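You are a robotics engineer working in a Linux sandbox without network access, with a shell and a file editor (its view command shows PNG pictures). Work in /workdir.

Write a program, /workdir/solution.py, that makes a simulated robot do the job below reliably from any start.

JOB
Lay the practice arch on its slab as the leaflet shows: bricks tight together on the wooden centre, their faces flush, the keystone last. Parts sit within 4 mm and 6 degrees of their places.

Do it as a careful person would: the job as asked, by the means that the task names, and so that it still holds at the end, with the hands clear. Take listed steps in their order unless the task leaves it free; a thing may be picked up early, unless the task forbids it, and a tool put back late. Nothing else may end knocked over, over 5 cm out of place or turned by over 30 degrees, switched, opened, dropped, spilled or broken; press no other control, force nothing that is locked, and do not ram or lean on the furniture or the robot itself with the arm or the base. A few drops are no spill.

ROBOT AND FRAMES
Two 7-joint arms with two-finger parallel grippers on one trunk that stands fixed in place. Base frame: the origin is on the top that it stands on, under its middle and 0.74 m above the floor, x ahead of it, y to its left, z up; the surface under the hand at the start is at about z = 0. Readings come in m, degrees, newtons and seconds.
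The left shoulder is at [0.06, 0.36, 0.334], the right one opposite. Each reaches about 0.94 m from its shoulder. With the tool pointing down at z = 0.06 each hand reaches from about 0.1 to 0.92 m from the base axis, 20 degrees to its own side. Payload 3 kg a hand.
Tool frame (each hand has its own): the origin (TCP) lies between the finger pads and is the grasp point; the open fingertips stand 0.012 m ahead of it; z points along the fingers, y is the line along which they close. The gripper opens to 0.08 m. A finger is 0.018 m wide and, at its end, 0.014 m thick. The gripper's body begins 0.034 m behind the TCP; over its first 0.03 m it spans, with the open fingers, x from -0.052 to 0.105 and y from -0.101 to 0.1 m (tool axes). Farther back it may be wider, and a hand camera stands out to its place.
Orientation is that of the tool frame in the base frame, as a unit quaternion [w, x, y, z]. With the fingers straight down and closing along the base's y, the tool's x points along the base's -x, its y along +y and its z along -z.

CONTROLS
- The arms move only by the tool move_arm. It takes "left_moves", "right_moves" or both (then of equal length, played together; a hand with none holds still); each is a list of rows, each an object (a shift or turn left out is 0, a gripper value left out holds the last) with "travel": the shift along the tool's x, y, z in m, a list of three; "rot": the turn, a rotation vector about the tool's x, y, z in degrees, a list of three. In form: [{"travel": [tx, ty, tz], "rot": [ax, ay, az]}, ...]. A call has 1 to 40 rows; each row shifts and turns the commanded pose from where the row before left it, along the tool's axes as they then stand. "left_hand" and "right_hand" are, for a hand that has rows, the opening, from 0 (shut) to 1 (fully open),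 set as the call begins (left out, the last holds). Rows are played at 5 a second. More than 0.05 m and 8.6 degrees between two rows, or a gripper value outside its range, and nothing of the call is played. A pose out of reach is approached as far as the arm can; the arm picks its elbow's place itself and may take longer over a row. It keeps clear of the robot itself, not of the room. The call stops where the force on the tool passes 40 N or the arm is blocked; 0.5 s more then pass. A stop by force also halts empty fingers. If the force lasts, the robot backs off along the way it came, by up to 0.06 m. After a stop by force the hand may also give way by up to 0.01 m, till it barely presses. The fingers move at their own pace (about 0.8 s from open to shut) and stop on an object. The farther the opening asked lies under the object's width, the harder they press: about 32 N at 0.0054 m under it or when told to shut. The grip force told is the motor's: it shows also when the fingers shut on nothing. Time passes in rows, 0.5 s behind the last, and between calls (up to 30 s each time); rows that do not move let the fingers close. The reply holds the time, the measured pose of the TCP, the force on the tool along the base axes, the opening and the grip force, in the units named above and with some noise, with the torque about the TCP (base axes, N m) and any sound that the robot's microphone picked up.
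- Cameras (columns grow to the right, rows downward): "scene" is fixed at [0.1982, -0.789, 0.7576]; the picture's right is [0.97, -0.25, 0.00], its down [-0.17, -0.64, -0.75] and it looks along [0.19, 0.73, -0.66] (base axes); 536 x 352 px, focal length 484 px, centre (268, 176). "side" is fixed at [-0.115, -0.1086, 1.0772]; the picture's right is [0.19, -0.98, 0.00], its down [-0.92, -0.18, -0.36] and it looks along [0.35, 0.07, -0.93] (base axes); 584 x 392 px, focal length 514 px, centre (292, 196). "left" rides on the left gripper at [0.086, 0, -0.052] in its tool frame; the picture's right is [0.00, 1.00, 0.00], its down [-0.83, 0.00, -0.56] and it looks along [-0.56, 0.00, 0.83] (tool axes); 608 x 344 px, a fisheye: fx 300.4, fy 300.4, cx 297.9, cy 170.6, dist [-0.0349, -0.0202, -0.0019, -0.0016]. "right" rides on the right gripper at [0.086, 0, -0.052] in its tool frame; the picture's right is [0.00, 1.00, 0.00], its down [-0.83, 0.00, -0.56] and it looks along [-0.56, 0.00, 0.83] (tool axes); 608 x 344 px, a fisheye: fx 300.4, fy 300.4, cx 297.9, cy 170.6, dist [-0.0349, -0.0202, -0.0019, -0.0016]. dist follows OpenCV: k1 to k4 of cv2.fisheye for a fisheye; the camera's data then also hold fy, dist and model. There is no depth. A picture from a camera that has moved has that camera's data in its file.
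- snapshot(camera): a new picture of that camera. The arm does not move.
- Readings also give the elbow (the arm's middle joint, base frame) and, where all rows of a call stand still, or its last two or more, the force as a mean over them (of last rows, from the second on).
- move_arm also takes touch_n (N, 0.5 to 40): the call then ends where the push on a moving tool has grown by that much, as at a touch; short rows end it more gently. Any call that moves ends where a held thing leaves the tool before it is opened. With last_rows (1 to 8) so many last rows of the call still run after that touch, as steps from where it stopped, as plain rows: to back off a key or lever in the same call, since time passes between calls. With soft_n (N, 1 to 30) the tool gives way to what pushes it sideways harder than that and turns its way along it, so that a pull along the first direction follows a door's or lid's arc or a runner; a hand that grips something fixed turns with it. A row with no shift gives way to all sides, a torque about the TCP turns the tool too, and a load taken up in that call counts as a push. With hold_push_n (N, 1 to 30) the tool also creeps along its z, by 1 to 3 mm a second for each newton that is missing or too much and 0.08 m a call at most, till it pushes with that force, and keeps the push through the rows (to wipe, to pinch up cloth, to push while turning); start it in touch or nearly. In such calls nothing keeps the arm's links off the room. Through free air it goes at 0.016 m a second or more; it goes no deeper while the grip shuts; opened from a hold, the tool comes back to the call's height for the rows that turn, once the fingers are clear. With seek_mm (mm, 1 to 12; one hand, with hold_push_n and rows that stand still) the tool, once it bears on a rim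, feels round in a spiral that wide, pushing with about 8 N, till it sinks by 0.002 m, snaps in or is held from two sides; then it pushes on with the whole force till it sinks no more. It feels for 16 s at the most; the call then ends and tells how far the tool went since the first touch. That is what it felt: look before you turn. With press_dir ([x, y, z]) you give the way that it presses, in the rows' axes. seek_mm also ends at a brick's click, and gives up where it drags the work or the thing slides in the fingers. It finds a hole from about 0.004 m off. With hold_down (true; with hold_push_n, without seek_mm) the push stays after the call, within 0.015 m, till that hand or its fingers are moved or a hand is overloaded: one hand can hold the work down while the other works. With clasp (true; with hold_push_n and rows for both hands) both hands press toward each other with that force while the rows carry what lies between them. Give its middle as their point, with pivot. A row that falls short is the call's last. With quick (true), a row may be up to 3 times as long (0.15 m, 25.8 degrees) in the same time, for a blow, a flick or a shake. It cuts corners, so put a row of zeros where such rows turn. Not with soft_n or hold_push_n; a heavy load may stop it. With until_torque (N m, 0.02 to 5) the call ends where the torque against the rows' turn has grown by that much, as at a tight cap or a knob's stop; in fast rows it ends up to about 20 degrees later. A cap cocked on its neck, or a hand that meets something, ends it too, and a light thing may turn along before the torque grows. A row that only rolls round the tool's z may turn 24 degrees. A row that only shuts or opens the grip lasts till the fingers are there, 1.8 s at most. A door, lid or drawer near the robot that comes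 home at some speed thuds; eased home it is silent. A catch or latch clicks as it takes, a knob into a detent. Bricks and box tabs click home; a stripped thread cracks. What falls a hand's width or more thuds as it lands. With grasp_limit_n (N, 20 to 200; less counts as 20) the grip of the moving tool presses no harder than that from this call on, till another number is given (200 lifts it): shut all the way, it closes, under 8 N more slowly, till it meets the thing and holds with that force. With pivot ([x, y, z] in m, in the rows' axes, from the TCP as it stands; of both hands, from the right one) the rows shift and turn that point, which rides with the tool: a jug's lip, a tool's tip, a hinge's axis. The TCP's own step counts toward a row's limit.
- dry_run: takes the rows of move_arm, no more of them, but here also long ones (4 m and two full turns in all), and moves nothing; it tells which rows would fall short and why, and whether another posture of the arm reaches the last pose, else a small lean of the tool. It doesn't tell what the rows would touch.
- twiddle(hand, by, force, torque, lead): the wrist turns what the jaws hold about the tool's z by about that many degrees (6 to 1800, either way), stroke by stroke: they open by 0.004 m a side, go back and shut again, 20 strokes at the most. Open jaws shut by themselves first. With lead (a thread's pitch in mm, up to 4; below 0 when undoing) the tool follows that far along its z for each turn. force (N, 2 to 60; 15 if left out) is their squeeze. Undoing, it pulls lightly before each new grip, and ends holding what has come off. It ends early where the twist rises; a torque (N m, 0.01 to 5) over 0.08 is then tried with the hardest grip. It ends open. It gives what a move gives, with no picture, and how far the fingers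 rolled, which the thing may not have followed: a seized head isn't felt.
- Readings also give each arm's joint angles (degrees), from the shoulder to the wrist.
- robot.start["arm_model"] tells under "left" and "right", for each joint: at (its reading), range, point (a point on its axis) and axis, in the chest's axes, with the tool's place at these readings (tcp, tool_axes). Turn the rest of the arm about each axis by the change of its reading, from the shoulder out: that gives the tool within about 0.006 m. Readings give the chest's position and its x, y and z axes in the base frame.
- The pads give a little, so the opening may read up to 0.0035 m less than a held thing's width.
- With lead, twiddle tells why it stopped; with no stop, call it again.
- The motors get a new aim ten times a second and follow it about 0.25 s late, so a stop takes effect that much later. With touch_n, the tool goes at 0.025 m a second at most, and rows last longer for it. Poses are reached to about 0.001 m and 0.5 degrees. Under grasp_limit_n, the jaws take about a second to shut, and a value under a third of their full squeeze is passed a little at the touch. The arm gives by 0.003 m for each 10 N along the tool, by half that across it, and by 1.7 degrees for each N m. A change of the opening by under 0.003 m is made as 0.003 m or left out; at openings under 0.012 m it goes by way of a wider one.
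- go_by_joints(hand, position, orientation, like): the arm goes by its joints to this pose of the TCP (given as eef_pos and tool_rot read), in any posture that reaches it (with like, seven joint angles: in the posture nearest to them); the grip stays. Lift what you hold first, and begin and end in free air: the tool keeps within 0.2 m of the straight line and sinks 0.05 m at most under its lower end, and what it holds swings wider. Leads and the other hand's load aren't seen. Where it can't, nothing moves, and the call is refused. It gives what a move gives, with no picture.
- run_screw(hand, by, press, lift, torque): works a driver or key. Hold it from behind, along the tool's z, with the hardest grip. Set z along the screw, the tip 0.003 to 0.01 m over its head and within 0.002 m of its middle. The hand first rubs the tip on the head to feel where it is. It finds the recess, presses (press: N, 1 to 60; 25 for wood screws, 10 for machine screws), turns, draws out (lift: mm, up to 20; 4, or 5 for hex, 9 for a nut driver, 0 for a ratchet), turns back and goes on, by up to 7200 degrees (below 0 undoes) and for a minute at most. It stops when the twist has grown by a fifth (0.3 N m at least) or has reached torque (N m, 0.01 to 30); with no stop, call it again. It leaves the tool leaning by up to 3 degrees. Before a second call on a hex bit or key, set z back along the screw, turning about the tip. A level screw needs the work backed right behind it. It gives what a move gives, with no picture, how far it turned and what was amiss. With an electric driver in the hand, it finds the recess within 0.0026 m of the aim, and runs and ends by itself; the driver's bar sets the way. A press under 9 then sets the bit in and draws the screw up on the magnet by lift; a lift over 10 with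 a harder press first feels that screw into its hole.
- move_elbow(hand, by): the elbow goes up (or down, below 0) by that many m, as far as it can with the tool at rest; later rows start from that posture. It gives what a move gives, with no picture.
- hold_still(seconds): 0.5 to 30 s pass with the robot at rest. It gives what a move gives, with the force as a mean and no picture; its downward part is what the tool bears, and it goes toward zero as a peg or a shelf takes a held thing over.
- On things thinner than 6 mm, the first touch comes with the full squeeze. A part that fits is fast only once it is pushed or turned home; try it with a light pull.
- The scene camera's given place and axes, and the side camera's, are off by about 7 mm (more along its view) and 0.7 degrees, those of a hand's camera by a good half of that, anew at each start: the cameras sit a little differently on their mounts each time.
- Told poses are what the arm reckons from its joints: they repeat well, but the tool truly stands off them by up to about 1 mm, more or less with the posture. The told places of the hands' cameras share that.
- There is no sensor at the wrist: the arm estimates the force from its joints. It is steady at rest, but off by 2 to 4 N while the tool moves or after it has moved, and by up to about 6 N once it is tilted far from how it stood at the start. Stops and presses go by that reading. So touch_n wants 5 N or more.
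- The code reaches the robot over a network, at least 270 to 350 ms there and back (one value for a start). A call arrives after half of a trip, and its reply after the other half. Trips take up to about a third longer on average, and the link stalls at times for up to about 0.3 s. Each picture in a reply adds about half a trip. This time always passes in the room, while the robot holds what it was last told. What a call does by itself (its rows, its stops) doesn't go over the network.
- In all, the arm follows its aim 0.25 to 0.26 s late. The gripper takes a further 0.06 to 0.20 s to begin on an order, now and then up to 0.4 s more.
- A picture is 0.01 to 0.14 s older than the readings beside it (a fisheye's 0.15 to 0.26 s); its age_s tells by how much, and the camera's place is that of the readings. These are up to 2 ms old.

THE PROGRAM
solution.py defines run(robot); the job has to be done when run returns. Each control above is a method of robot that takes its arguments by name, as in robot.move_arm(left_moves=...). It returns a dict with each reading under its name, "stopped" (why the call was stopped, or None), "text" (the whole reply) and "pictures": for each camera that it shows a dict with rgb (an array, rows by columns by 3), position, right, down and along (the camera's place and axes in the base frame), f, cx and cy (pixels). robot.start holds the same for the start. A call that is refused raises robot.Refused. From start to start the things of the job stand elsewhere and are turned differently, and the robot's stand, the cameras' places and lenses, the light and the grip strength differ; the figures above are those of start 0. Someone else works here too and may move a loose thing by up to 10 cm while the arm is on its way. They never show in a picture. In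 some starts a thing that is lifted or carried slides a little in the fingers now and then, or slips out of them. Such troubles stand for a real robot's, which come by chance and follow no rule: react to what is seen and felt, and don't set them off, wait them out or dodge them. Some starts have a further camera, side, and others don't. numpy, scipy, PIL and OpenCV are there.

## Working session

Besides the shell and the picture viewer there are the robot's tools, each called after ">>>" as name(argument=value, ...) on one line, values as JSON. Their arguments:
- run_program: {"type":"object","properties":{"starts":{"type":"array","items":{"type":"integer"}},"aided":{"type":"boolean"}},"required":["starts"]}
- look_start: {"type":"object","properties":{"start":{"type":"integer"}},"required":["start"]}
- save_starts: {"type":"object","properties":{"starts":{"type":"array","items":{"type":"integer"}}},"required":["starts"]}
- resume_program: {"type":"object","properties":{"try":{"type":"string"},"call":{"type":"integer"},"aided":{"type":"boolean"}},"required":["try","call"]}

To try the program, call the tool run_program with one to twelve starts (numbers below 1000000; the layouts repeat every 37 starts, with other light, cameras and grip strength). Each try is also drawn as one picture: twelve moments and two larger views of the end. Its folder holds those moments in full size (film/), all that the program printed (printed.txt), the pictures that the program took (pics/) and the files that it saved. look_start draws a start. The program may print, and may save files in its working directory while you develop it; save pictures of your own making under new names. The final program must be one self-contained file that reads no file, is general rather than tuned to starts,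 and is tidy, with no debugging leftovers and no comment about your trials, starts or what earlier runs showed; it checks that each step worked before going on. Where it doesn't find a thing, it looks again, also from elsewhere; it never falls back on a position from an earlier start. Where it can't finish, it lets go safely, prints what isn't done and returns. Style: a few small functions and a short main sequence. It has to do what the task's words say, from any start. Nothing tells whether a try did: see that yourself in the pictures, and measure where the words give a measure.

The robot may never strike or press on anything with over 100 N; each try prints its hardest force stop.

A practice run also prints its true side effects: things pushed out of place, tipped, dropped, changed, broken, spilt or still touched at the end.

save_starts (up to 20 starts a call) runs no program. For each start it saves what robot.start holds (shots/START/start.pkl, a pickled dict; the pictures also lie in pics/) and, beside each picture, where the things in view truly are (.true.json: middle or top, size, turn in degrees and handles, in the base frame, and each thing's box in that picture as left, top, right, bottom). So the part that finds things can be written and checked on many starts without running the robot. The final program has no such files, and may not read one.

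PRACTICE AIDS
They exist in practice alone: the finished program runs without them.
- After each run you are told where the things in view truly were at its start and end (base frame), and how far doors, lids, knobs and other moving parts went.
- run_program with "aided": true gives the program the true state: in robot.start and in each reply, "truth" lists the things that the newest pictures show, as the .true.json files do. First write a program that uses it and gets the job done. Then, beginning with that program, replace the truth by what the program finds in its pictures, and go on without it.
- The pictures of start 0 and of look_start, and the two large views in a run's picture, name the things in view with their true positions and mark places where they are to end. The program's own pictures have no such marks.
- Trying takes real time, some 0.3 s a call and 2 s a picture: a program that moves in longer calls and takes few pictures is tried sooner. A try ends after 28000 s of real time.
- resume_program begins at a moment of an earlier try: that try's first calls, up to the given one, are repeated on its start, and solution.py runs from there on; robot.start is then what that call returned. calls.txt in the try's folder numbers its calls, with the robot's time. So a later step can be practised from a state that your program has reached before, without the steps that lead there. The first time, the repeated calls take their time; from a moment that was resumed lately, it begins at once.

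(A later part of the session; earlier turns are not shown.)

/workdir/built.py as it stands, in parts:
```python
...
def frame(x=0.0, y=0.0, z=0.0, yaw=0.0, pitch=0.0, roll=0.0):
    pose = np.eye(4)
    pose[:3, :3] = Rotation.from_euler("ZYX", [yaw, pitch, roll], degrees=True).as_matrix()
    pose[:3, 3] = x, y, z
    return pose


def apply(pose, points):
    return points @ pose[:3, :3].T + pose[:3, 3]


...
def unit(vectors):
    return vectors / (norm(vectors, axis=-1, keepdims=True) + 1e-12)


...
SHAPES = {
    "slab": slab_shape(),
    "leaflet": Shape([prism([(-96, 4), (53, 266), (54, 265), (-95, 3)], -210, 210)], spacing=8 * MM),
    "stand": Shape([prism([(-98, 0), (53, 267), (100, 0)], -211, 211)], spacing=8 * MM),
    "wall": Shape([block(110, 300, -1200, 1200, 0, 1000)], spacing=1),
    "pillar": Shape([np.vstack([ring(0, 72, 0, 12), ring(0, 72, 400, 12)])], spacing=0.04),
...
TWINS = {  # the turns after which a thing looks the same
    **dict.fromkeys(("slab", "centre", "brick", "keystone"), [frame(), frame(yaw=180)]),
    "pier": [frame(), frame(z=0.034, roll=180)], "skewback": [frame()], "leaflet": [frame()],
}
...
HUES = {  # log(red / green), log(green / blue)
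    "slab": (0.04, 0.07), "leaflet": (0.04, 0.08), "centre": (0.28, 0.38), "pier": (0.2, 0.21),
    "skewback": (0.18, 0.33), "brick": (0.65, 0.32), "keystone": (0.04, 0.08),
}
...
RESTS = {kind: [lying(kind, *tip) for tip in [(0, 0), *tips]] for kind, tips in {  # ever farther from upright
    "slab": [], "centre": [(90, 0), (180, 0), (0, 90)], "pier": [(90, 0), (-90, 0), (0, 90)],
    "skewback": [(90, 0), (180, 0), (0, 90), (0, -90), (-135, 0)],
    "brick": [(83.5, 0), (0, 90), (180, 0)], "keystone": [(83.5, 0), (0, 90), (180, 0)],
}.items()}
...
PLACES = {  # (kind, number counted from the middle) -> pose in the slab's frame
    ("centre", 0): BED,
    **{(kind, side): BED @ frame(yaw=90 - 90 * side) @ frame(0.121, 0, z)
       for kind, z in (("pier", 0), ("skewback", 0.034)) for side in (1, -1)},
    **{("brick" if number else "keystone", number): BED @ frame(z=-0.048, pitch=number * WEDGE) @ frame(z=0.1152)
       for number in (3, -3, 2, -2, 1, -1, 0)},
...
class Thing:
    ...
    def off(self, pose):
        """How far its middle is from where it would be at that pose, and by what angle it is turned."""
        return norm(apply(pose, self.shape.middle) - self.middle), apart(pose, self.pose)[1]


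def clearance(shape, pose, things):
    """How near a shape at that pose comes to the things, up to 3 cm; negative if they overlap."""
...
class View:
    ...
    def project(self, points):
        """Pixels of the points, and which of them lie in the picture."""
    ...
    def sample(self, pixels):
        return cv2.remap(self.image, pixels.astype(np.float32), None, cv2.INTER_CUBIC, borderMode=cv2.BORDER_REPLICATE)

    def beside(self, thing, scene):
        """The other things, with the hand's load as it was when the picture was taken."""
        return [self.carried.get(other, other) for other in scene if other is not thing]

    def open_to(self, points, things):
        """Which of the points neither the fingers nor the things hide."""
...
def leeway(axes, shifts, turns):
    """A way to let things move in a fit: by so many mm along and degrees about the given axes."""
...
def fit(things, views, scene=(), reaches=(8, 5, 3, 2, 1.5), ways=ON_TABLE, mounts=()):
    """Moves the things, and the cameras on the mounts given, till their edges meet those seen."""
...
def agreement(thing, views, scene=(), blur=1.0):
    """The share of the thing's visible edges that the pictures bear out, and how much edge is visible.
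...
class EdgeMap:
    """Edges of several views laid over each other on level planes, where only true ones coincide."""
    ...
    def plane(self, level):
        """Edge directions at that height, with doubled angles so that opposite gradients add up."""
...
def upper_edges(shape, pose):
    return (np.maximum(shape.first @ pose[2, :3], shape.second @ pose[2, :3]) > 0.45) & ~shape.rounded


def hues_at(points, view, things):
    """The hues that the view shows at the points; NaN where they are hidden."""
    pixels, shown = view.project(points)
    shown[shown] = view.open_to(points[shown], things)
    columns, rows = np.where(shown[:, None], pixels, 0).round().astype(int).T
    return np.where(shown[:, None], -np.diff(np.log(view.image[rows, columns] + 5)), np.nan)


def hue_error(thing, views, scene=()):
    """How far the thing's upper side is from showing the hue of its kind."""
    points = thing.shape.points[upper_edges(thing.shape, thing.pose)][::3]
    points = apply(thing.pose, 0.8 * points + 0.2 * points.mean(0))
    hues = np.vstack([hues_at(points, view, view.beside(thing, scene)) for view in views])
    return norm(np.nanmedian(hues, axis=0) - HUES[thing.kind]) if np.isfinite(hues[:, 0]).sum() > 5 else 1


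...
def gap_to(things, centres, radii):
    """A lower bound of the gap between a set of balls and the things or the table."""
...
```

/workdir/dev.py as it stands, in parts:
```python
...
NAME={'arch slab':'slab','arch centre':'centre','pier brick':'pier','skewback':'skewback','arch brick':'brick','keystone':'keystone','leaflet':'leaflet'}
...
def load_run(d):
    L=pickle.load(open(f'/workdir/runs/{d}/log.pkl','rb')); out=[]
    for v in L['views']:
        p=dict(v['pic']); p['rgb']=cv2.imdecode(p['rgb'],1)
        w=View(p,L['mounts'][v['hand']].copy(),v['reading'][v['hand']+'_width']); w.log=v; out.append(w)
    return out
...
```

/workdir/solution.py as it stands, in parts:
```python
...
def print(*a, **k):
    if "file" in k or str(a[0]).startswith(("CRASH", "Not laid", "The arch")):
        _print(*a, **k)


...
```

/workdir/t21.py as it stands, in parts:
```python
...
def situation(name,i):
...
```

>>> run_program(starts=[7,10,15,21,24,26,6,12], aided=true)

```text
start 7: the program ran to its end; ended at 1193 s after 605 calls; force stops 0; side effects: arch brick4 was dropped, not set down; arch brick2 was dropped, not set down; arch brick0 was dropped, not set down; arch brick3 was dropped, not set down; picture: runs/020_start7/film.png
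truly, at the start (base frame, m): arch slab middle [0.325, -0.011, 0.045], turned -98.0 degrees; arch centre middle [0.449, -0.063, 0.034], turned -87.0 degrees; pier brick middle [0.463, 0.128, 0.017], turned 174.0 degrees; skewback middle [0.147, 0.199, 0.019], turned 1.0 degrees; pier brick middle [0.476, -0.382, 0.017], turned -70.0 degrees; skewback middle [0.065, -0.108, 0.019], turned -73.0 degrees; arch brick middle [0.181, 0.051, 0.028], turned -61.0 degrees; arch brick middle [0.459, 0.233, 0.028], turned -172.0 degrees; arch brick middle [0.352, 0.233, 0.028], turned -127.0 degrees; arch brick middle [0.319, -0.246, 0.028], turned 80.0 degrees; arch brick middle [0.081, -0.21, 0.028], turned -89.0 degrees; arch brick middle [0.249, -0.349, 0.028], turned -130.0 degrees; keystone middle [0.451, -0.225, 0.036], turned 35.0 degrees; leaflet middle [0.641, -0.025, 0.133], turned -90.0 degrees; filling collar middle [0.377, 0.41, 0.01], turned 0.0 degrees
truly, at the end (base frame, m): arch slab middle [0.325, -0.011, 0.045], turned -98.0 degrees; arch centre middle [0.326, -0.009, 0.061], turned -98.0 degrees; pier brick middle [0.342, 0.109, 0.044], turned 82.0 degrees; skewback middle [0.308, -0.132, 0.08], turned -100.0 degrees; pier brick middle [0.309, -0.132, 0.044], turned -98.0 degrees; skewback middle [0.342, 0.109, 0.08], turned 82.0 degrees; arch brick middle [0.519, 0.149, 0.016], turned 56.0 degrees; arch brick middle [0.461, 0.253, 0.028], turned 164.0 degrees; arch brick middle [0.187, -0.129, 0.016], turned -83.0 degrees; arch brick middle [0.505, 0.071, 0.016], turned 69.0 degrees; arch brick middle [0.438, 0.204, 0.028], turned 156.0 degrees; arch brick middle [0.302, -0.167, 0.116], turned -84.0 degrees; keystone middle [0.476, -0.15, 0.023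], turned 61.0 degrees; leaflet middle [0.647, -0.024, 0.133], turned -91.0 degrees; mould wall middle [0.467, 0.59, 0.025], turned 91.0 degrees; leaflet middle [0.641, 0.715, 0.133], turned -90.0 degrees
0 troubles:

start 10: the program ran to its end; ended at 1217 s after 644 calls; force stops 0; side effects: arch key was dropped, not set down; arch brick1 was dropped, not set down; arch brick5 was dropped, not set down; picture: runs/020_start10/film.png
truly, at the start (base frame, m): arch slab middle [0.361, -0.046, 0.045], turned -85.0 degrees; arch centre middle [0.486, -0.037, 0.034], turned -84.0 degrees; pier brick middle [0.473, 0.19, 0.017], turned 151.0 degrees; skewback middle [0.362, 0.256, 0.019], turned 64.0 degrees; pier brick middle [0.072, -0.098, 0.017], turned 114.0 degrees; skewback middle [0.492, -0.201, 0.019], turned 112.0 degrees; arch brick middle [0.189, -0.135, 0.028], turned 160.0 degrees; arch brick middle [0.23, 0.186, 0.028], turned -46.0 degrees; arch brick middle [0.194, 0.269, 0.028], turned -98.0 degrees; arch brick middle [0.164, -0.226, 0.028], turned -125.0 degrees; arch brick middle [0.184, 0.03, 0.028], turned -167.0 degrees; arch brick middle [0.478, -0.394, 0.028], turned -156.0 degrees; keystone middle [0.3, -0.322, 0.036], turned 9.0 degrees; leaflet middle [0.648, -0.004, 0.133], turned -89.0 degrees
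truly, at the end (base frame, m): arch slab middle [0.361, -0.046, 0.045], turned -85.0 degrees; arch centre middle [0.362, -0.045, 0.061], turned -85.0 degrees; pier brick middle [0.351, 0.076, 0.044], turned 95.0 degrees; skewback middle [0.351, 0.076, 0.08], turned 95.0 degrees; pier brick middle [0.371, -0.167, 0.044], turned -85.0 degrees; skewback middle [0.371, -0.167, 0.08], turned -85.0 degrees; arch brick middle [0.369, -0.135, 0.09], turned -85.0 degrees; arch brick middle [0.518, -0.211, 0.016], turned -7.0 degrees; arch brick middle [0.341, -0.004, 0.104], turned -85.0 degrees; arch brick middle [0.367, -0.108, 0.107], turned -85.0 degrees; arch brick middle [0.354, 0.044, 0.09], turned 95.0 degrees; arch brick middle [0.346, 0.008, 0.141], turned -142.0 degrees; keystone middle [0.234, 0.079, 0.017], turned -164.0 degrees; leaflet middle [0.652, -0.003, 0.133], turned -89.0 degrees; mould wall middle [0.467, 0.59, 0.025], turned 92.0 degrees; leaflet middle [0.641, 0.715, 0.133], turned -90.0 degrees
1 troubles: the pier does not sit right

start 15: the program ran to its end; ended at 927 s after 444 calls; force stops 0; side effects: none; picture: runs/020_start15/film.png
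truly, at the start (base frame, m): arch slab middle [0.357, -0.015, 0.045], turned -92.0 degrees; arch centre middle [0.479, 0.039, 0.034], turned -94.0 degrees; pier brick middle [0.447, 0.317, 0.017], turned -18.0 degrees; skewback middle [0.317, 0.266, 0.019], turned 3.0 degrees; pier brick middle [0.408, -0.259, 0.017], turned -105.0 degrees; skewback middle [0.18, -0.04, 0.019], turned -118.0 degrees; arch brick middle [0.212, 0.087, 0.028], turned 89.0 degrees; arch brick middle [0.166, -0.163, 0.028], turned 144.0 degrees; arch brick middle [0.09, 0.16, 0.028], turned -32.0 degrees; arch brick middle [0.303, -0.273, 0.028], turned 109.0 degrees; arch brick middle [0.167, -0.249, 0.028], turned 91.0 degrees; arch brick middle [0.333, -0.372, 0.028], turned 116.0 degrees; keystone middle [0.5, -0.207, 0.036], turned -81.0 degrees; leaflet middle [0.64, 0.057, 0.133], turned -91.0 degrees; filling collar middle [0.377, 0.41, 0.01], turned 0.0 degrees
truly, at the end (base frame, m): arch slab middle [0.357, -0.015, 0.045], turned -92.0 degrees; arch centre middle [0.505, 0.041, 0.034], turned -81.0 degrees; pier brick middle [0.291, -0.049, 0.041], turned -133.0 degrees; skewback middle [0.302, 0.113, 0.046], turned -11.0 degrees; pier brick middle [0.364, 0.034, 0.047], turned -98.0 degrees; skewback middle [0.418, 0.03, 0.06], turned -84.0 degrees; arch brick middle [0.448, 0.054, 0.028], turned -156.0 degrees; arch brick middle [0.386, -0.147, 0.055], turned -171.0 degrees; arch brick middle [0.438, -0.034, 0.03], turned 174.0 degrees; arch brick middle [0.352, -0.033, 0.077], turned 176.0 degrees; arch brick middle [0.367, -0.046, 0.047], turned 10.0 degrees; arch brick middle [0.41, 0.112, 0.055], turned -132.0 degrees; keystone middle [0.271, -0.124, 0.032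], turned -1.0 degrees; leaflet middle [0.64, 0.057, 0.133], turned -91.0 degrees; mould wall middle [0.467, 0.59, 0.025], turned 92.0 degrees; leaflet middle [0.641, 0.715, 0.133], turned -90.0 degrees
4 troubles: the hand did not get to the centre; the hand did not get to the brick; the pier is no longer where it was

start 21: the program ran to its end; ended at 1205 s after 637 calls; force stops 0; side effects: arch key was dropped, not set down; arch brick2 was dropped, not set down; arch brick1 was dropped, not set down; picture: runs/020_start21/film.png
truly, at the start (base frame, m): arch slab middle [0.374, 0.057, 0.045], turned -92.0 degrees; arch centre middle [0.172, -0.008, 0.034], turned 32.0 degrees; pier brick middle [0.383, 0.298, 0.017], turned 90.0 degrees; skewback middle [0.154, 0.2, 0.019], turned 130.0 degrees; pier brick middle [0.209, -0.302, 0.017], turned -113.0 degrees; skewback middle [0.363, -0.249, 0.019], turned -48.0 degrees; arch brick middle [0.253, 0.162, 0.028], turned -157.0 degrees; arch brick middle [0.472, 0.279, 0.028], turned -117.0 degrees; arch brick middle [0.194, 0.35, 0.028], turned -10.0 degrees; arch brick middle [0.474, -0.167, 0.028], turned -18.0 degrees; arch brick middle [0.27, -0.165, 0.028], turned -89.0 degrees; arch brick middle [0.319, -0.336, 0.028], turned -4.0 degrees; keystone middle [0.457, -0.278, 0.036], turned -70.0 degrees; leaflet middle [0.636, 0.067, 0.133], turned -90.0 degrees; filling collar middle [0.377, 0.46, 0.01], turned 0.0 degrees
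truly, at the end (base frame, m): arch slab middle [0.374, 0.057, 0.045], turned -92.0 degrees; arch centre middle [0.373, 0.057, 0.061], turned 89.0 degrees; pier brick middle [0.371, -0.064, 0.044], turned -92.0 degrees; skewback middle [0.377, 0.178, 0.08], turned 89.0 degrees; pier brick middle [0.377, 0.179, 0.044], turned 89.0 degrees; skewback middle [0.37, -0.064, 0.08], turned -91.0 degrees; arch brick middle [0.376, 0.146, 0.09], turned -91.0 degrees; arch brick middle [0.502, 0.065, 0.016], turned 92.0 degrees; arch brick middle [0.362, 0.176, 0.128], turned -87.0 degrees; arch brick middle [0.363, 0.056, 0.117], turned 5.0 degrees; arch brick middle [0.372, -0.005, 0.108], turned -91.0 degrees; arch brick middle [0.371, -0.032, 0.09], turned 89.0 degrees; keystone middle [0.292, 0.054, 0.028], turned 12.0 degrees; leaflet middle [0.643, 0.069, 0.133], turned -90.0 degrees
1 troubles: the pier has slipped from the fingers

start 24: the program ran to its end; ended at 1242 s after 623 calls; force stops 0; side effects: arch brick1 was dropped, not set down; arch brick0 was dropped, not set down; arch brick2 was dropped, not set down; arch brick4 was dropped, not set down; picture: runs/020_start24/film.png
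truly, at the start (base frame, m): arch slab middle [0.335, -0.009, 0.045], turned -97.0 degrees; arch centre middle [0.473, -0.093, 0.034], turned -81.0 degrees; pier brick middle [0.392, 0.294, 0.017], turned -103.0 degrees; skewback middle [0.502, 0.287, 0.019], turned 16.0 degrees; pier brick middle [0.511, -0.416, 0.017], turned -152.0 degrees; skewback middle [0.09, -0.164, 0.019], turned 2.0 degrees; arch brick middle [0.101, 0.151, 0.028], turned -83.0 degrees; arch brick middle [0.187, 0.044, 0.028], turned -99.0 degrees; arch brick middle [0.19, -0.048, 0.028], turned 16.0 degrees; arch brick middle [0.264, -0.316, 0.028], turned 170.0 degrees; arch brick middle [0.114, -0.038, 0.028], turned 125.0 degrees; arch brick middle [0.218, -0.225, 0.028], turned -90.0 degrees; keystone middle [0.4, -0.258, 0.036], turned -95.0 degrees; leaflet middle [0.637, 0.004, 0.133], turned -86.0 degrees; filling collar middle [0.377, 0.41, 0.01], turned 0.0 degrees
truly, at the end (base frame, m): arch slab middle [0.335, -0.009, 0.045], turned -97.0 degrees; arch centre middle [0.335, -0.008, 0.061], turned -97.0 degrees; pier brick middle [0.351, 0.111, 0.044], turned 83.0 degrees; skewback middle [0.321, -0.13, 0.08], turned -97.0 degrees; pier brick middle [0.321, -0.13, 0.044], turned -97.0 degrees; skewback middle [0.349, 0.112, 0.08], turned 83.0 degrees; arch brick middle [0.227, -0.224, 0.016], turned -19.0 degrees; arch brick middle [0.323, -0.056, 0.101], turned -112.0 degrees; arch brick middle [0.219, 0.06, 0.028], turned -83.0 degrees; arch brick middle [0.322, -0.097, 0.089], turned -97.0 degrees; arch brick middle [0.453, -0.099, 0.016], turned 132.0 degrees; arch brick middle [0.156, 0.157, 0.023], turned 41.0 degrees; keystone middle [0.4, -0.258, 0.036],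 turned -95.0 degrees; leaflet middle [0.637, 0.004, 0.133], turned -86.0 degrees
0 troubles:

start 26: the program ran to its end; ended at 1182 s after 591 calls; force stops 0; side effects: arch brick5 was dropped, not set down; arch skew1 was dropped, not set down; arch brick1 was dropped, not set down; arch skew0 was dropped, not set down; picture: runs/020_start26/film.png
truly, at the start (base frame, m): arch slab middle [0.348, -0.006, 0.045], turned -88.0 degrees; arch centre middle [0.469, -0.016, 0.034], turned -94.0 degrees; pier brick middle [0.225, 0.04, 0.017], turned 165.0 degrees; skewback middle [0.225, 0.233, 0.019], turned -160.0 degrees; pier brick middle [0.458, -0.338, 0.017], turned -62.0 degrees; skewback middle [0.482, -0.235, 0.019], turned -162.0 degrees; arch brick middle [0.162, -0.044, 0.028], turned 166.0 degrees; arch brick middle [0.49, 0.111, 0.028], turned -94.0 degrees; arch brick middle [0.497, 0.268, 0.028], turned -174.0 degrees; arch brick middle [0.135, -0.229, 0.028], turned 21.0 degrees; arch brick middle [0.23, -0.198, 0.028], turned -139.0 degrees; arch brick middle [0.233, -0.407, 0.028], turned -125.0 degrees; keystone middle [0.504, -0.157, 0.036], turned 153.0 degrees; leaflet middle [0.646, -0.029, 0.133], turned -90.0 degrees
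truly, at the end (base frame, m): arch slab middle [0.349, -0.006, 0.045], turned -88.0 degrees; arch centre middle [0.349, -0.007, 0.061], turned -87.0 degrees; pier brick middle [0.354, -0.127, 0.044], turned -87.0 degrees; skewback middle [0.425, 0.075, 0.04], turned 97.0 degrees; pier brick middle [0.343, 0.116, 0.044], turned 92.0 degrees; skewback middle [0.439, 0.018, 0.019], turned 3.0 degrees; arch brick middle [0.546, 0.022, 0.032], turned 180.0 degrees; arch brick middle [0.484, 0.077, 0.028], turned -171.0 degrees; arch brick middle [0.259, -0.094, 0.028], turned -35.0 degrees; arch brick middle [0.35, -0.034, 0.119], turned 128.0 degrees; arch brick middle [0.251, 0.124, 0.033], turned -130.0 degrees; arch brick middle [0.428, 0.123, 0.016], turned -178.0 degrees; keystone middle [0.227, 0.07, 0.017], turned -146.0 degrees; leaflet middle [0.654, -0.026, 0.133], turned -90.0 degrees
1 troubles: the hand did not get to the brick

start 6: the program ran to its end; ended at 1187 s after 626 calls; force stops 0; side effects: none; picture: runs/020_start6/film.png
truly, at the start (base frame, m): arch slab middle [0.349, -0.006, 0.045], turned -85.0 degrees; arch centre middle [0.469, -0.036, 0.034], turned -91.0 degrees; pier brick middle [0.519, 0.296, 0.017], turned 4.0 degrees; skewback middle [0.201, 0.047, 0.019], turned 56.0 degrees; pier brick middle [0.41, -0.274, 0.017], turned 88.0 degrees; skewback middle [0.273, -0.232, 0.019], turned 6.0 degrees; arch brick middle [0.468, 0.087, 0.028], turned -94.0 degrees; arch brick middle [0.185, 0.195, 0.028], turned 32.0 degrees; arch brick middle [0.437, 0.26, 0.028], turned 164.0 degrees; arch brick middle [0.504, -0.381, 0.028], turned 88.0 degrees; arch brick middle [0.311, -0.366, 0.028], turned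 -130.0 degrees; arch brick middle [0.157, -0.249, 0.028], turned 109.0 degrees; keystone middle [0.52, -0.281, 0.036], turned -135.0 degrees; leaflet middle [0.625, 0.022, 0.133], turned -94.0 degrees; filling collar middle [0.377, 0.41, 0.01], turned 0.0 degrees
truly, at the end (base frame, m): arch slab middle [0.349, -0.006, 0.045], turned -85.0 degrees; arch centre middle [0.348, -0.008, 0.061], turned -85.0 degrees; pier brick middle [0.361, -0.127, 0.044], turned -85.0 degrees; skewback middle [0.337, 0.115, 0.08], turned 95.0 degrees; pier brick middle [0.338, 0.115, 0.044], turned 95.0 degrees; skewback middle [0.361, -0.127, 0.08], turned -85.0 degrees; arch brick middle [0.159, 0.062, 0.016], turned 134.0 degrees; arch brick middle [0.465, 0.147, 0.016], turned -6.0 degrees; arch brick middle [0.242, -0.097, 0.023], turned 78.0 degrees; arch brick middle [0.329, 0.083, 0.091], turned -85.0 degrees; arch brick middle [0.4, -0.004, 0.057], turned -96.0 degrees; arch brick middle [0.157, -0.249, 0.028], turned 109.0 degrees; keystone middle [0.442, 0.022, 0.023], turned -147.0 degrees; leaflet middle [0.625, 0.022, 0.133], turned -94.0 degrees
3 troubles: the pier does not sit right; the skewback has slipped from the fingers; the hand did not get to the keystone

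start 12: the program ran to its end; ended at 1123 s after 591 calls; force stops 0; side effects: arch brick5 was dropped, not set down; arch brick0 was dropped, not set down; arch brick1 was dropped, not set down; arch brick4 was dropped, not set down; arch key was dropped, not set down; picture: runs/020_start12/film.png
truly, at the start (base frame, m): arch slab middle [0.356, 0.001, 0.045], turned -93.0 degrees; arch centre middle [0.481, -0.068, 0.034], turned 104.0 degrees; pier brick middle [0.495, 0.184, 0.017], turned 95.0 degrees; skewback middle [0.394, 0.234, 0.019], turned 165.0 degrees; pier brick middle [0.519, -0.384, 0.017], turned 97.0 degrees; skewback middle [0.281, -0.382, 0.019], turned -18.0 degrees; arch brick middle [0.208, -0.111, 0.028], turned 145.0 degrees; arch brick middle [0.243, 0.13, 0.028], turned 48.0 degrees; arch brick middle [0.168, 0.221, 0.028], turned -20.0 degrees; arch brick middle [0.284, -0.264, 0.028], turned 98.0 degrees; arch brick middle [0.243, -0.005, 0.028], turned -41.0 degrees; arch brick middle [0.111, -0.136, 0.028], turned 131.0 degrees; keystone middle [0.493, -0.231, 0.036], turned 4.0 degrees; leaflet middle [0.642, -0.021, 0.133], turned -91.0 degrees
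truly, at the end (base frame, m): arch slab middle [0.356, 0.001, 0.045], turned -93.0 degrees; arch centre middle [0.356, 0.003, 0.061], turned 87.0 degrees; pier brick middle [0.363, 0.123, 0.044], turned 87.0 degrees; skewback middle [0.351, -0.12, 0.08], turned -93.0 degrees; pier brick middle [0.352, -0.119, 0.044], turned -93.0 degrees; skewback middle [0.361, 0.123, 0.08], turned 87.0 degrees; arch brick middle [0.301, -0.062, 0.055], turned -153.0 degrees; arch brick middle [0.515, -0.173, 0.016], turned 179.0 degrees; arch brick middle [0.361, 0.092, 0.091], turned -93.0 degrees; arch brick middle [0.352, -0.087, 0.09], turned 87.0 degrees; arch brick middle [0.247, 0.149, 0.016], turned -87.0 degrees; arch brick middle [0.527, 0.028, 0.029], turned -137.0 degrees; keystone middle [0.463, 0.106, 0.017], turned 12.0 degrees; leaflet middle [0.645, -0.021, 0.133], turned -91.0 degrees
2 troubles: the skewback has slipped from the fingers; the brick has slipped from the fingers
```

```bash
cd /workdir && export OMP_NUM_THREADS=1 && cat > cases.py <<'E'
from t21 import *
def case(name,i):
    views,scene,slab,T=situation(name,i); st=cache[name][i].log['stock']
    missing=list((Counter(k for k,_ in PLACES)-Counter(t.kind for t in scene)).elements())
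    last={}
    U=[]
    for t in T:
        k=NAME.get(t['name'])
        if k in missing and not any(s.kind==k and norm(box_mid(s)-t['centre'])<0.008 for s in scene) and not any(norm(np.array(u['centre'])-t['centre'])<.004 for u in U): U.append(t)
    return views,scene,missing,U,st['low'],st['high']
def box_mid(t): return t.middle
if __name__=='__main__':
    C=[]
    for d in sorted(glob.glob('runs/020_*'))+['runs/017_start28','runs/019_start23','runs/019_start5']:
        name=d[5:]; V=load_run(name); cache.clear(); cache[name]=V; seen=[]
        for i,v in enumerate(V):
            if 'stock' in v.log and v.log['stock']['n']<=3:
                views,scene,missing,U,low,high=case(name,i)
                for u in U:
                    c=np.array(u['centre'])
                    if any(norm(c-s)<.004 for s in seen) or not ((low+.03<c[:2]).all() and (c[:2]<high-.03).all()): continue
                    seen.append(c); k=NAME[u['name']]
                    flat=any(abs(apply(r,SHAPES[k].middle)[2]-c[2])<.0012 and abs(np.degrees(np.arccos(np.clip(r[2,2],-1,1)))-u['tilt'])<3 for r in RESTS[k]+[r@TWINS[k][-1] for r in RESTS[k]])
                    C.append(dict(name=name,i=i,kind=k,centre=c,tilt=u['tilt'],flat=flat,n=len(views),nu=len(U)))
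    pickle.dump(C,open('cases.pkl','wb'))
    print(Counter((c['kind'],c['flat']) for c in C))
    for n,c in enumerate(C):
        if not c['flat']: print(n,c['name'][4:],c['i'],c['kind'],c['centre'].round(3).tolist(),c['tilt'],c['n'],c['nu'],end=' | ')
E
python cases.py
```

```text
Counter({('brick', True): 61, ('brick', False): 32, ('keystone', True): 13, ('skewback', True): 9, ('skewback', False): 6, ('pier', False): 3, ('keystone', False): 2, ('pier', True): 2, ('centre', True): 1})
2 start10 86 brick [0.35, -0.012, 0.106] 96 3 1 | 7 start10 110 brick [0.339, -0.005, 0.104] 109 3 2 | 10 start10 128 brick [0.345, 0.005, 0.142] 79 3 2 | 13 start12 72 brick [0.301, -0.062, 0.055] 0 3 1 | 20 start12 116 brick [0.527, 0.028, 0.029] 43 3 2 | 22 start15 15 brick [0.41, 0.111, 0.055] 0 3 1 | 23 start15 21 brick [0.414, -0.007, 0.043] 98 3 2 | 24 start15 27 pier [0.368, 0.027, 0.048] 10 3 3 | 25 start15 27 brick [0.42, -0.023, 0.041] 102 3 3 | 28 start15 33 brick [0.431, -0.027, 0.031] 124 3 5 | 29 start15 39 skewback [0.302, 0.113, 0.046] 0 3 4 | 30 start15 45 brick [0.366, -0.044, 0.047] 77 3 4 | 31 start15 51 skewback [0.409, 0.032, 0.07] 54 3 6 | 32 start15 57 keystone [0.271, -0.124, 0.032] 111 3 7 | 33 start15 63 brick [0.386, -0.148, 0.055] 0 3 8 | 34 start15 71 pier [0.292, -0.049, 0.042] 40 3 10 | 35 start15 71 pier [0.364, 0.034, 0.047] 8 3 10 | 36 start15 71 skewback [0.411, 0.029, 0.064] 51 3 10 | 37 start15 71 brick [0.435, -0.031, 0.03] 119 3 10 | 38 start15 77 brick [0.438, -0.034, 0.03] 117 3 11 | 40 start15 87 skewback [0.418, 0.03, 0.06] 45 3 11 | 42 start15 87 brick [0.352, -0.033, 0.077] 83 3 11 | 45 start21 87 brick [0.363, 0.056, 0.117] 90 3 1 | 49 start21 111 brick [0.363, 0.175, 0.129] 109 3 2 | 50 start21 117 keystone [0.292, 0.054, 0.028] 85 3 3 |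 60 start24 93 brick [0.323, -0.056, 0.101] 84 3 1 | 70 start26 50 brick [0.546, 0.022, 0.032] 127 3 1 | 79 start26 98 skewback [0.418, 0.1, 0.05] 11 3 3 | 80 start26 104 skewback [0.425, 0.075, 0.04] 31 3 4 | 83 start26 116 brick [0.35, -0.034, 0.119] 13 3 4 | 84 start26 122 brick [0.251, 0.124, 0.033] 96 3 5 | 91 start6 86 brick [0.427, 0.096, 0.036] 138 3 1 | 92 start6 92 brick [0.329, 0.083, 0.091] 128 3 2 | 96 start6 118 brick [0.4, -0.001, 0.058] 82 3 3 | 108 start7 92 brick [0.303, -0.166, 0.116] 83 3 2 | 116 start28 59 brick [0.336, 0.055, 0.09] 39 3 1 | 117 start28 68 brick [0.316, 0.086, 0.228] 65 3 3 | 118 start28 68 brick [0.283, 0.049, 0.24] 50 3 3 | 119 start28 74 brick [0.266, 0.051, 0.232] 62 3 3 | 120 start28 87 brick [0.354, 0.024, 0.251] 11 3 3 | 121 start28 87 brick [0.267, 0.054, 0.228] 36 3 3 | 122 start28 101 brick [0.423, -0.066, 0.029] 40 3 2 | 124 start23 72 brick [0.447, -0.66, 0.03] 56 3 1 | 
```

```bash
cd /workdir && export OMP_NUM_THREADS=1 && cat > t31.py <<'E'
from cases import *
from scipy.ndimage import uniform_filter
C=pickle.load(open('cases.pkl','rb'))
HARD=[n for n,c in enumerate(C) if not c['flat'] and c['centre'][2]<.2 and n!=116]
def spots(kind, views, scene, low, high, cell):
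    grid=np.stack(np.meshgrid(*(np.arange(a,b,cell) for a,b in zip((*low,0),(*high,0.17))),indexing='ij'),-1)
    P=grid.reshape(-1,3)
    gap=gap_to(scene,P[:,None]+(0,0,0),np.zeros(1))
    return grid,P,gap
if __name__=='__main__':
  for n in HARD:
    c=C[n]; views,scene,missing,U,low,high=case(c['name'],c['i'])
    t=Thing(c['kind'],np.eye(4)); rng=np.random.default_rng(0)
    P=c['centre']+rng.uniform(-.008,.008,(200,3))
    H=np.array([hues_at(P,v,v.beside(t,scene)) for v in views])
    G=np.c_[rng.uniform(low,high,(3000,2)),np.zeros(3000)]
    HT=np.array([hues_at(G,v,v.beside(t,scene)) for v in views])
    def lum(P): 
        out=[]
        for v in views:
            px,ins=v.project(P); ins&=v.open_to(P,v.beside(t,scene)); out.append(np.median(v.sample(px[None,ins])[0].mean(1)) if ins.any() else 0)
        return np.array(out)
    if c['kind']!='brick' or n%3==0: print(n,c['kind'],np.nanmedian(H,1).ravel(),'table',np.nanmedian(HT,(0,1)),lum(P).round(),lum(G).round())
E
python t31.py 2>&1 | grep -v -i warn
```

```text
24 pier [0.19 0.21 0.19 0.21 0.19 0.21] table [0.15 0.1 ] [91. 87. 90.] [61. 57. 61.]
29 skewback [0.17 0.36 0.17 0.35 0.16 0.35] table [0.15 0.09] [117. 105. 114.] [60. 56. 57.]
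30 brick [0.72 0.41 0.74 0.42 0.73 0.41] table [0.18 0.12] [80. 71. 82.] [61. 56. 59.]
31 skewback [0.23 0.38 0.25 0.39 0.25 0.39] table [0.18 0.12] [86. 79. 96.] [56. 55. 54.]
32 keystone [0.09 0.13 0.08 0.14 0.08 0.12] table [0.18 0.12] [150. 157. 162.] [58. 64. 64.]
33 brick [0.68 0.36 0.68 0.36 0.71 0.4 ] table [0.19 0.12] [78. 75. 73.] [59. 57. 57.]
34 pier [0.23 0.22 0.23 0.22 0.26 0.27] table [0.18 0.12] [80. 71. 63.] [65. 56. 59.]
35 pier [0.24 0.23 0.23 0.23 0.23 0.22] table [0.18 0.12] [77. 68. 84.] [65. 56. 59.]
36 skewback [0.24 0.38 0.22 0.39 0.22 0.37] table [0.18 0.12] [ 88.  95. 109.] [65. 56. 59.]
40 skewback [0.23 0.38 0.24 0.38 0.22 0.37] table [0.18 0.12] [86. 82. 98.] [59. 58. 65.]
42 brick [0.73 0.41 0.74 0.4  0.72 0.39] table [0.18 0.12] [66. 64. 76.] [59. 58. 65.]
45 brick [0.74 0.44 0.75 0.43 0.76 0.42] table [0.18 0.13] [55. 59. 61.] [53. 54. 53.]
50 keystone [0.12 0.17 0.1  0.14 0.1  0.14] table [0.18 0.13] [ 84. 142. 136.] [49. 55. 52.]
60 brick [0.71 0.35 0.7  0.31 0.7  0.34] table [0.15 0.06] [86. 74. 85.] [72. 68. 76.]
79 skewback [0.14 0.38 0.19 0.42 0.22 0.42] table [0.17 0.15] [208. 182.  81.] [48. 41. 50.]
80 skewback [0.2  0.41 0.2  0.43 0.2  0.43] table [0.17 0.16] [ 92. 174. 147.] [47. 47. 37.]
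84 brick [0.71 0.46 0.72 0.47 0.72 0.49] table [0.18 0.17] [51. 50. 49.] [97. 41. 43.]
96 brick [0.79 0.47 0.8  0.46 0.79 0.46] table [0.25 0.14] [72. 66. 67.] [58. 60. 61.]
108 brick [0.71 0.41 0.71 0.39 0.71 0.4 ] table [0.15 0.13] [ 94.  49. 100.] [ 75. 116.  94.]
```

```bash
cd /workdir && export OMP_NUM_THREADS=1 && cat > t32.py <<'E'
from cases import *
C=pickle.load(open('cases.pkl','rb'))
HARD=[n for n,c in enumerate(C) if not c['flat'] and c['centre'][2]<.2 and n!=116]
ANY=leeway(np.eye(4),(8,8,8),(10,10,10))
def search_any(kind, views, scene, low, high, div=9, ntilt=100, nyaw=24, hue=.25, top=300):
    shape, blank = SHAPES[kind], Thing(kind, np.eye(4))
    em = EdgeMap(views, low, high, cell=shape.radius / div); cell = em.cell
    levels = range(int(0.16 / cell))
    volume = np.pad(np.stack([em.plane(l) for l in range(levels.stop + div)], -1), div + 1)
    cells = np.argwhere(np.ones((*em.grid.shape[:2], levels.stop), bool))
    P = np.c_[em.grid[cells[:, 0], cells[:, 1]], cells[:, 2] * cell]
    gap = gap_to(scene, P[:, None] + 0, np.array([0.0])) if False else None
    g = np.full(len(P), 1.0)
    for t in scene:
        near = norm(P - t.middle, axis=1) < t.shape.radius + shape.radius
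        local = apply(inv(t.pose), P[near])
        g[near] = np.minimum(g[near], np.min([(local @ p[:, :3].T + p[:, 3]).max(1) for p in t.shape.planes], 0))
    keep = (g > 0.009) & (g < shape.radius) & (P[:, 2] > 0.012)
    cells, P = cells[keep], P[keep]; n0=len(P)
    E = np.array([norm(hues_at(P, v, v.beside(blank, scene)) - HUES[kind], axis=1) for v in views])
    keep = ((E < hue).sum(0) >= 2) & ((E >= hue).sum(0) == 0)
    cells, P = cells[keep], P[keep]
    if not len(P): return [], (n0,0)
    strides = np.array(volume.strides) // volume.itemsize
    idx, flat, peaks = (cells + div + 1) @ strides, volume.ravel(), []
    for k in range(ntilt):
        tilt = frame(roll=np.degrees(np.arccos(1 - (2 * k + 1) / ntilt))) @ frame(yaw=137.5 * k) @ frame(*-shape.middle)
        upper = np.flatnonzero(upper_edges(shape, tilt) & (abs(shape.along @ tilt[2, :3]) < 0.8))
        upper = upper[::max(1, len(upper) // 36)]
        for yaw in range(0, 360, 360 // nyaw):
            pose = frame(yaw=yaw) @ tilt
            shifts = np.round(apply(pose, shape.points[upper]) / cell).astype(int) @ strides
            phases = -(unit(shape.along[upper] @ pose[:2, :3].T) @ (1, -1j)).astype(np.complex64) ** 2
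            score = (flat[idx[:, None] + shifts] @ phases).real / len(upper)
            score[P[:, 2] + apply(pose, shape.corners)[:, 2].min() < -cell] = 0
            for b in np.argsort(-score)[:3]:
                peaks.append((score[b], frame(*P[b]) @ pose))
    peaks.sort(key=lambda p: -p[0])
    out = []
    for s, pose in peaks:
        t = Thing(kind, pose)
        if any(t.off(o.pose @ tw)[0] < 2.1*cell and t.off(o.pose @ tw)[1] < 20 for _, o in out if norm(o.middle - t.middle) < 2.1*cell for tw in TWINS[kind]): continue
        if -2 * cell < clearance(shape, pose, scene) < 2 * cell:
            out.append((s, t))
        if len(out) >= top: break
    return out, (n0,len(P))
if __name__=='__main__':
  for n in [HARD[k] for k in range(int(sys.argv[1]),len(HARD),2)]:
    c=C[n]; views,scene,missing,U,low,high=case(c['name'],c['i']); t0=time.time()
    out,N=search_any(c['kind'],views,scene,low,high,top=100); t1=time.time()
    R=[]
    for k,(s,t) in enumerate(out):
        fit([t],views,scene,(8,5,3,2,1.5),ANY)
        a,vis=agreement(t,views,scene,.8)
        d=min(norm(t.middle-u['centre']) for u in U if NAME[u['name']]==t.kind)
        R.append((a-.5*hue_error(t,views,scene),k,norm(t.middle-c['centre'])*1000,d*1000,clearance(t.shape,t.pose,scene)*1000,vis))
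    R.sort(reverse=True)
    good=[r for r in R if r[2]<3]; bad=[r for r in R if r[3]>=3 and r[4]>-3]
    print(n,c['kind'],N,'%.0f+%.0fs'%(t1-t0,time.time()-t1),'good',np.array(good[0] if good else []),'first',min([r[1] for r in good if r[0]>good[0][0]-.03],default=-1),'bad',np.array(bad[0] if bad else [])[[0,1,3]] if bad else '',flush=True)
E
(timeout 570 python t32.py 0 > o1.txt 2>&1 & timeout 570 python t32.py 1 > o2.txt 2>&1; wait; cat o1.txt o2.txt | sed -E 's/ +/ /g' | sort -n)
```

```text
 score = (flat[idx[:, None] + shifts] @ phases).real / len(upper)
 score = (flat[idx[:, None] + shifts] @ phases).real / len(upper)
/workdir/t32.py:34: RuntimeWarning: invalid value encountered in divide
/workdir/t32.py:34: RuntimeWarning: invalid value encountered in divide
2 brick (102922, 1816) 8+5s good [ 0.71 1. 1.65 1.65 0.05 302. ] first 0 bad [ 0.34 27. 4.26]
7 brick (103500, 2574) 6+5s good [ 0.61 98. 2.08 2.08 0.28 246. ] first 1 bad [ 0.67 15. 3.93]
10 brick (100220, 1907) 6+6s good [ 0.6 1. 1.4 1.4 7.92 394. ] first 1 bad [0.32 6. 3.38]
13 brick (108743, 2239) 6+5s good [ 0.7 6. 1.95 1.95 0.68 210. ] first 0 bad [ 0.46 46. 5.52]
20 brick (104314, 2893) 6+5s good [ 0.75 57. 1.58 1.58 -2.77 337. ] first 8 bad [ 0.48 18. 3.89]
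22 brick (112981, 1468) 5+5s good [ 0.68 40. 1.77 1.77 0.37 344. ] first 0 bad [ 0.38 12. 8.04]
23 brick (132734, 3366) 6+5s good [ 0.69 13. 1.35 1.35 0.2 284. ] first 1 bad [ 0.45 66. 3.52]
24 pier (94897, 60258) 44+5s good [ 0.79 1. 0.86 0.86 -0.83 549. ] first 0 bad [ 0.26 49. 13.45]
25 brick (128758, 3273) 7+5s good [ 0.67 24. 1.55 1.55 -0.45 332. ] first 0 bad [ 0.42 22. 14.66]
28 brick (109376, 3160) 7+5s good [ 0.63 59. 1.85 1.85 0.85 390. ] first 3 bad [ 0.4 54. 6.02]
29 skewback (64926, 13590) 15+5s good [ 0.79 9. 1.09 1.09 -0.26 561. ] first 8 bad [ 0.5 10. 6.03]
30 brick (119499, 5092) 7+5s good [ 0.62 62. 1.46 1.46 0.4 322. ] first 0 bad [ 0.31 97. 10.34]
31 skewback (81787, 39236) 37+5s good [ 0.78 54. 1.18 1.18 1.02 510. ] first 54 bad [ 0.35 46. 56.36]
32 keystone (67649, 42976) 30+5s good [ 0.81 85. 2.15 2.15 0.74 376. ] first 0 bad [ 0.33 43. 8.08]
33 brick (78585, 4057) 5+4s good [ 0.69 3. 1.68 1.68 -0.18 336. ] first 2 bad [ 0.4 98. 3.55]
34 pier (69993, 41099) 25+5s good [ 0.76 49. 1.27 1.27 0.48 651. ] first 18 bad [0.54 3. 3.8 ]
35 pier (69993, 41099) 25+5s good [ 0.67 1. 1.47 1.47 0.07 476. ] first 1 bad [0.54 3. 3.8 ]
36 skewback (69318, 27397) 18+5s good [ 0.7 85. 1.98 1.98 0.91 658. ] first 34 bad [ 0.53 37. 54.12]
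37 brick (93066, 6378) 7+5s good [ 0.48 87. 1.43 1.43 0.73 355. ] first 87 bad [ 0.38 40. 8.34]
38 brick (87686, 5474) 6+5s good [ 0.57 28. 1.16 1.16 0.77 332. ] first 28 bad [ 0.33 31. 12.53]
40 skewback (65162, 27225) 15+5s good [] first -1 bad [ 0.36 34. 4.69]
42 brick (87536, 6326) 7+4s good [ 0.64 24. 1.21 1.21 17.07 336. ] first 24 bad [ 0.54 54. 3.89]
45 brick (95189, 1835) 6+5s good [ 0.66 10. 1.06 1.06 0.55 322. ] first 0 bad [0.3 4. 8.04]
49 brick (93536, 1911) 5+5s good [ 0.72 39. 1.24 1.24 0.34 339. ] first 0 bad [ 0.38 23. 4.46]
50 keystone (57033, 30148) 19+5s good [ 0.77 10. 0.68 0.68 0.88 421. ] first 0 bad [ 0.44 15. 16.89]
60 brick (110014, 2041) 8+5s good [ 0.65 36. 0.48 0.48 -0.03 343. ] first 1 bad [0.3 4. 3.17]
70 brick (112424, 1347) 6+5s good [ 0.74 94. 2.27 2.27 -7.3 239. ] first 0 bad [ 0.29 40. 21.25]
79 skewback (75064, 40775) 25+5s good [ 0.84 22. 1.08 1.08 0.52 562. ] first 2 bad [ 0.53 30. 5.17]
80 skewback (79388, 48539) 29+6s good [ 0.73 48. 0.74 0.74 3.87 632. ] first 7 bad [ 0.56 31. 37.97]
83 brick (111621, 2518) 5+5s good [ 0.58 26. 1.59 1.59 -0.49 300. ] first 4 bad [ 0.34 37. 3.03]
84 brick (97083, 3332) 6+5s good [ 0.71 82. 1.2 1.2 0.09 342. ] first 3 bad [ 0.39 74. 3.28]
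91 brick (101434, 1986) 6+5s good [ 0.6 61. 2.01 2.01 0.23 384. ] first 1 bad [ 0.32 22. 171.64]
92 brick (94119, 2485) 6+5s good [ 0.56 19. 0.6 0.6 -0.85 332. ] first 0 bad [ 0.31 46. 6.03]
96 brick (114381, 3467) 6+6s good [ 0.61 41. 0.92 0.92 -1.06 242. ] first 2 bad [ 0.36 35. 3.44]
108 brick (87628, 2105) 7+6s good [ 0.53 12. 2.56 2.56 0.72 340. ] first 3 bad [ 0.33 40. 3.42]
122 brick (103137, 1537) 7+5s good [ 0.66 5. 1.32 1.32 0.89 371. ] first 0 bad [0.47 4. 4.31]
124 brick (93932, 1822) 6+5s good [ 0.7 11. 2.06 2.06 1.01 401.5 ] first 0 bad [0.4 1. 4.01]
```

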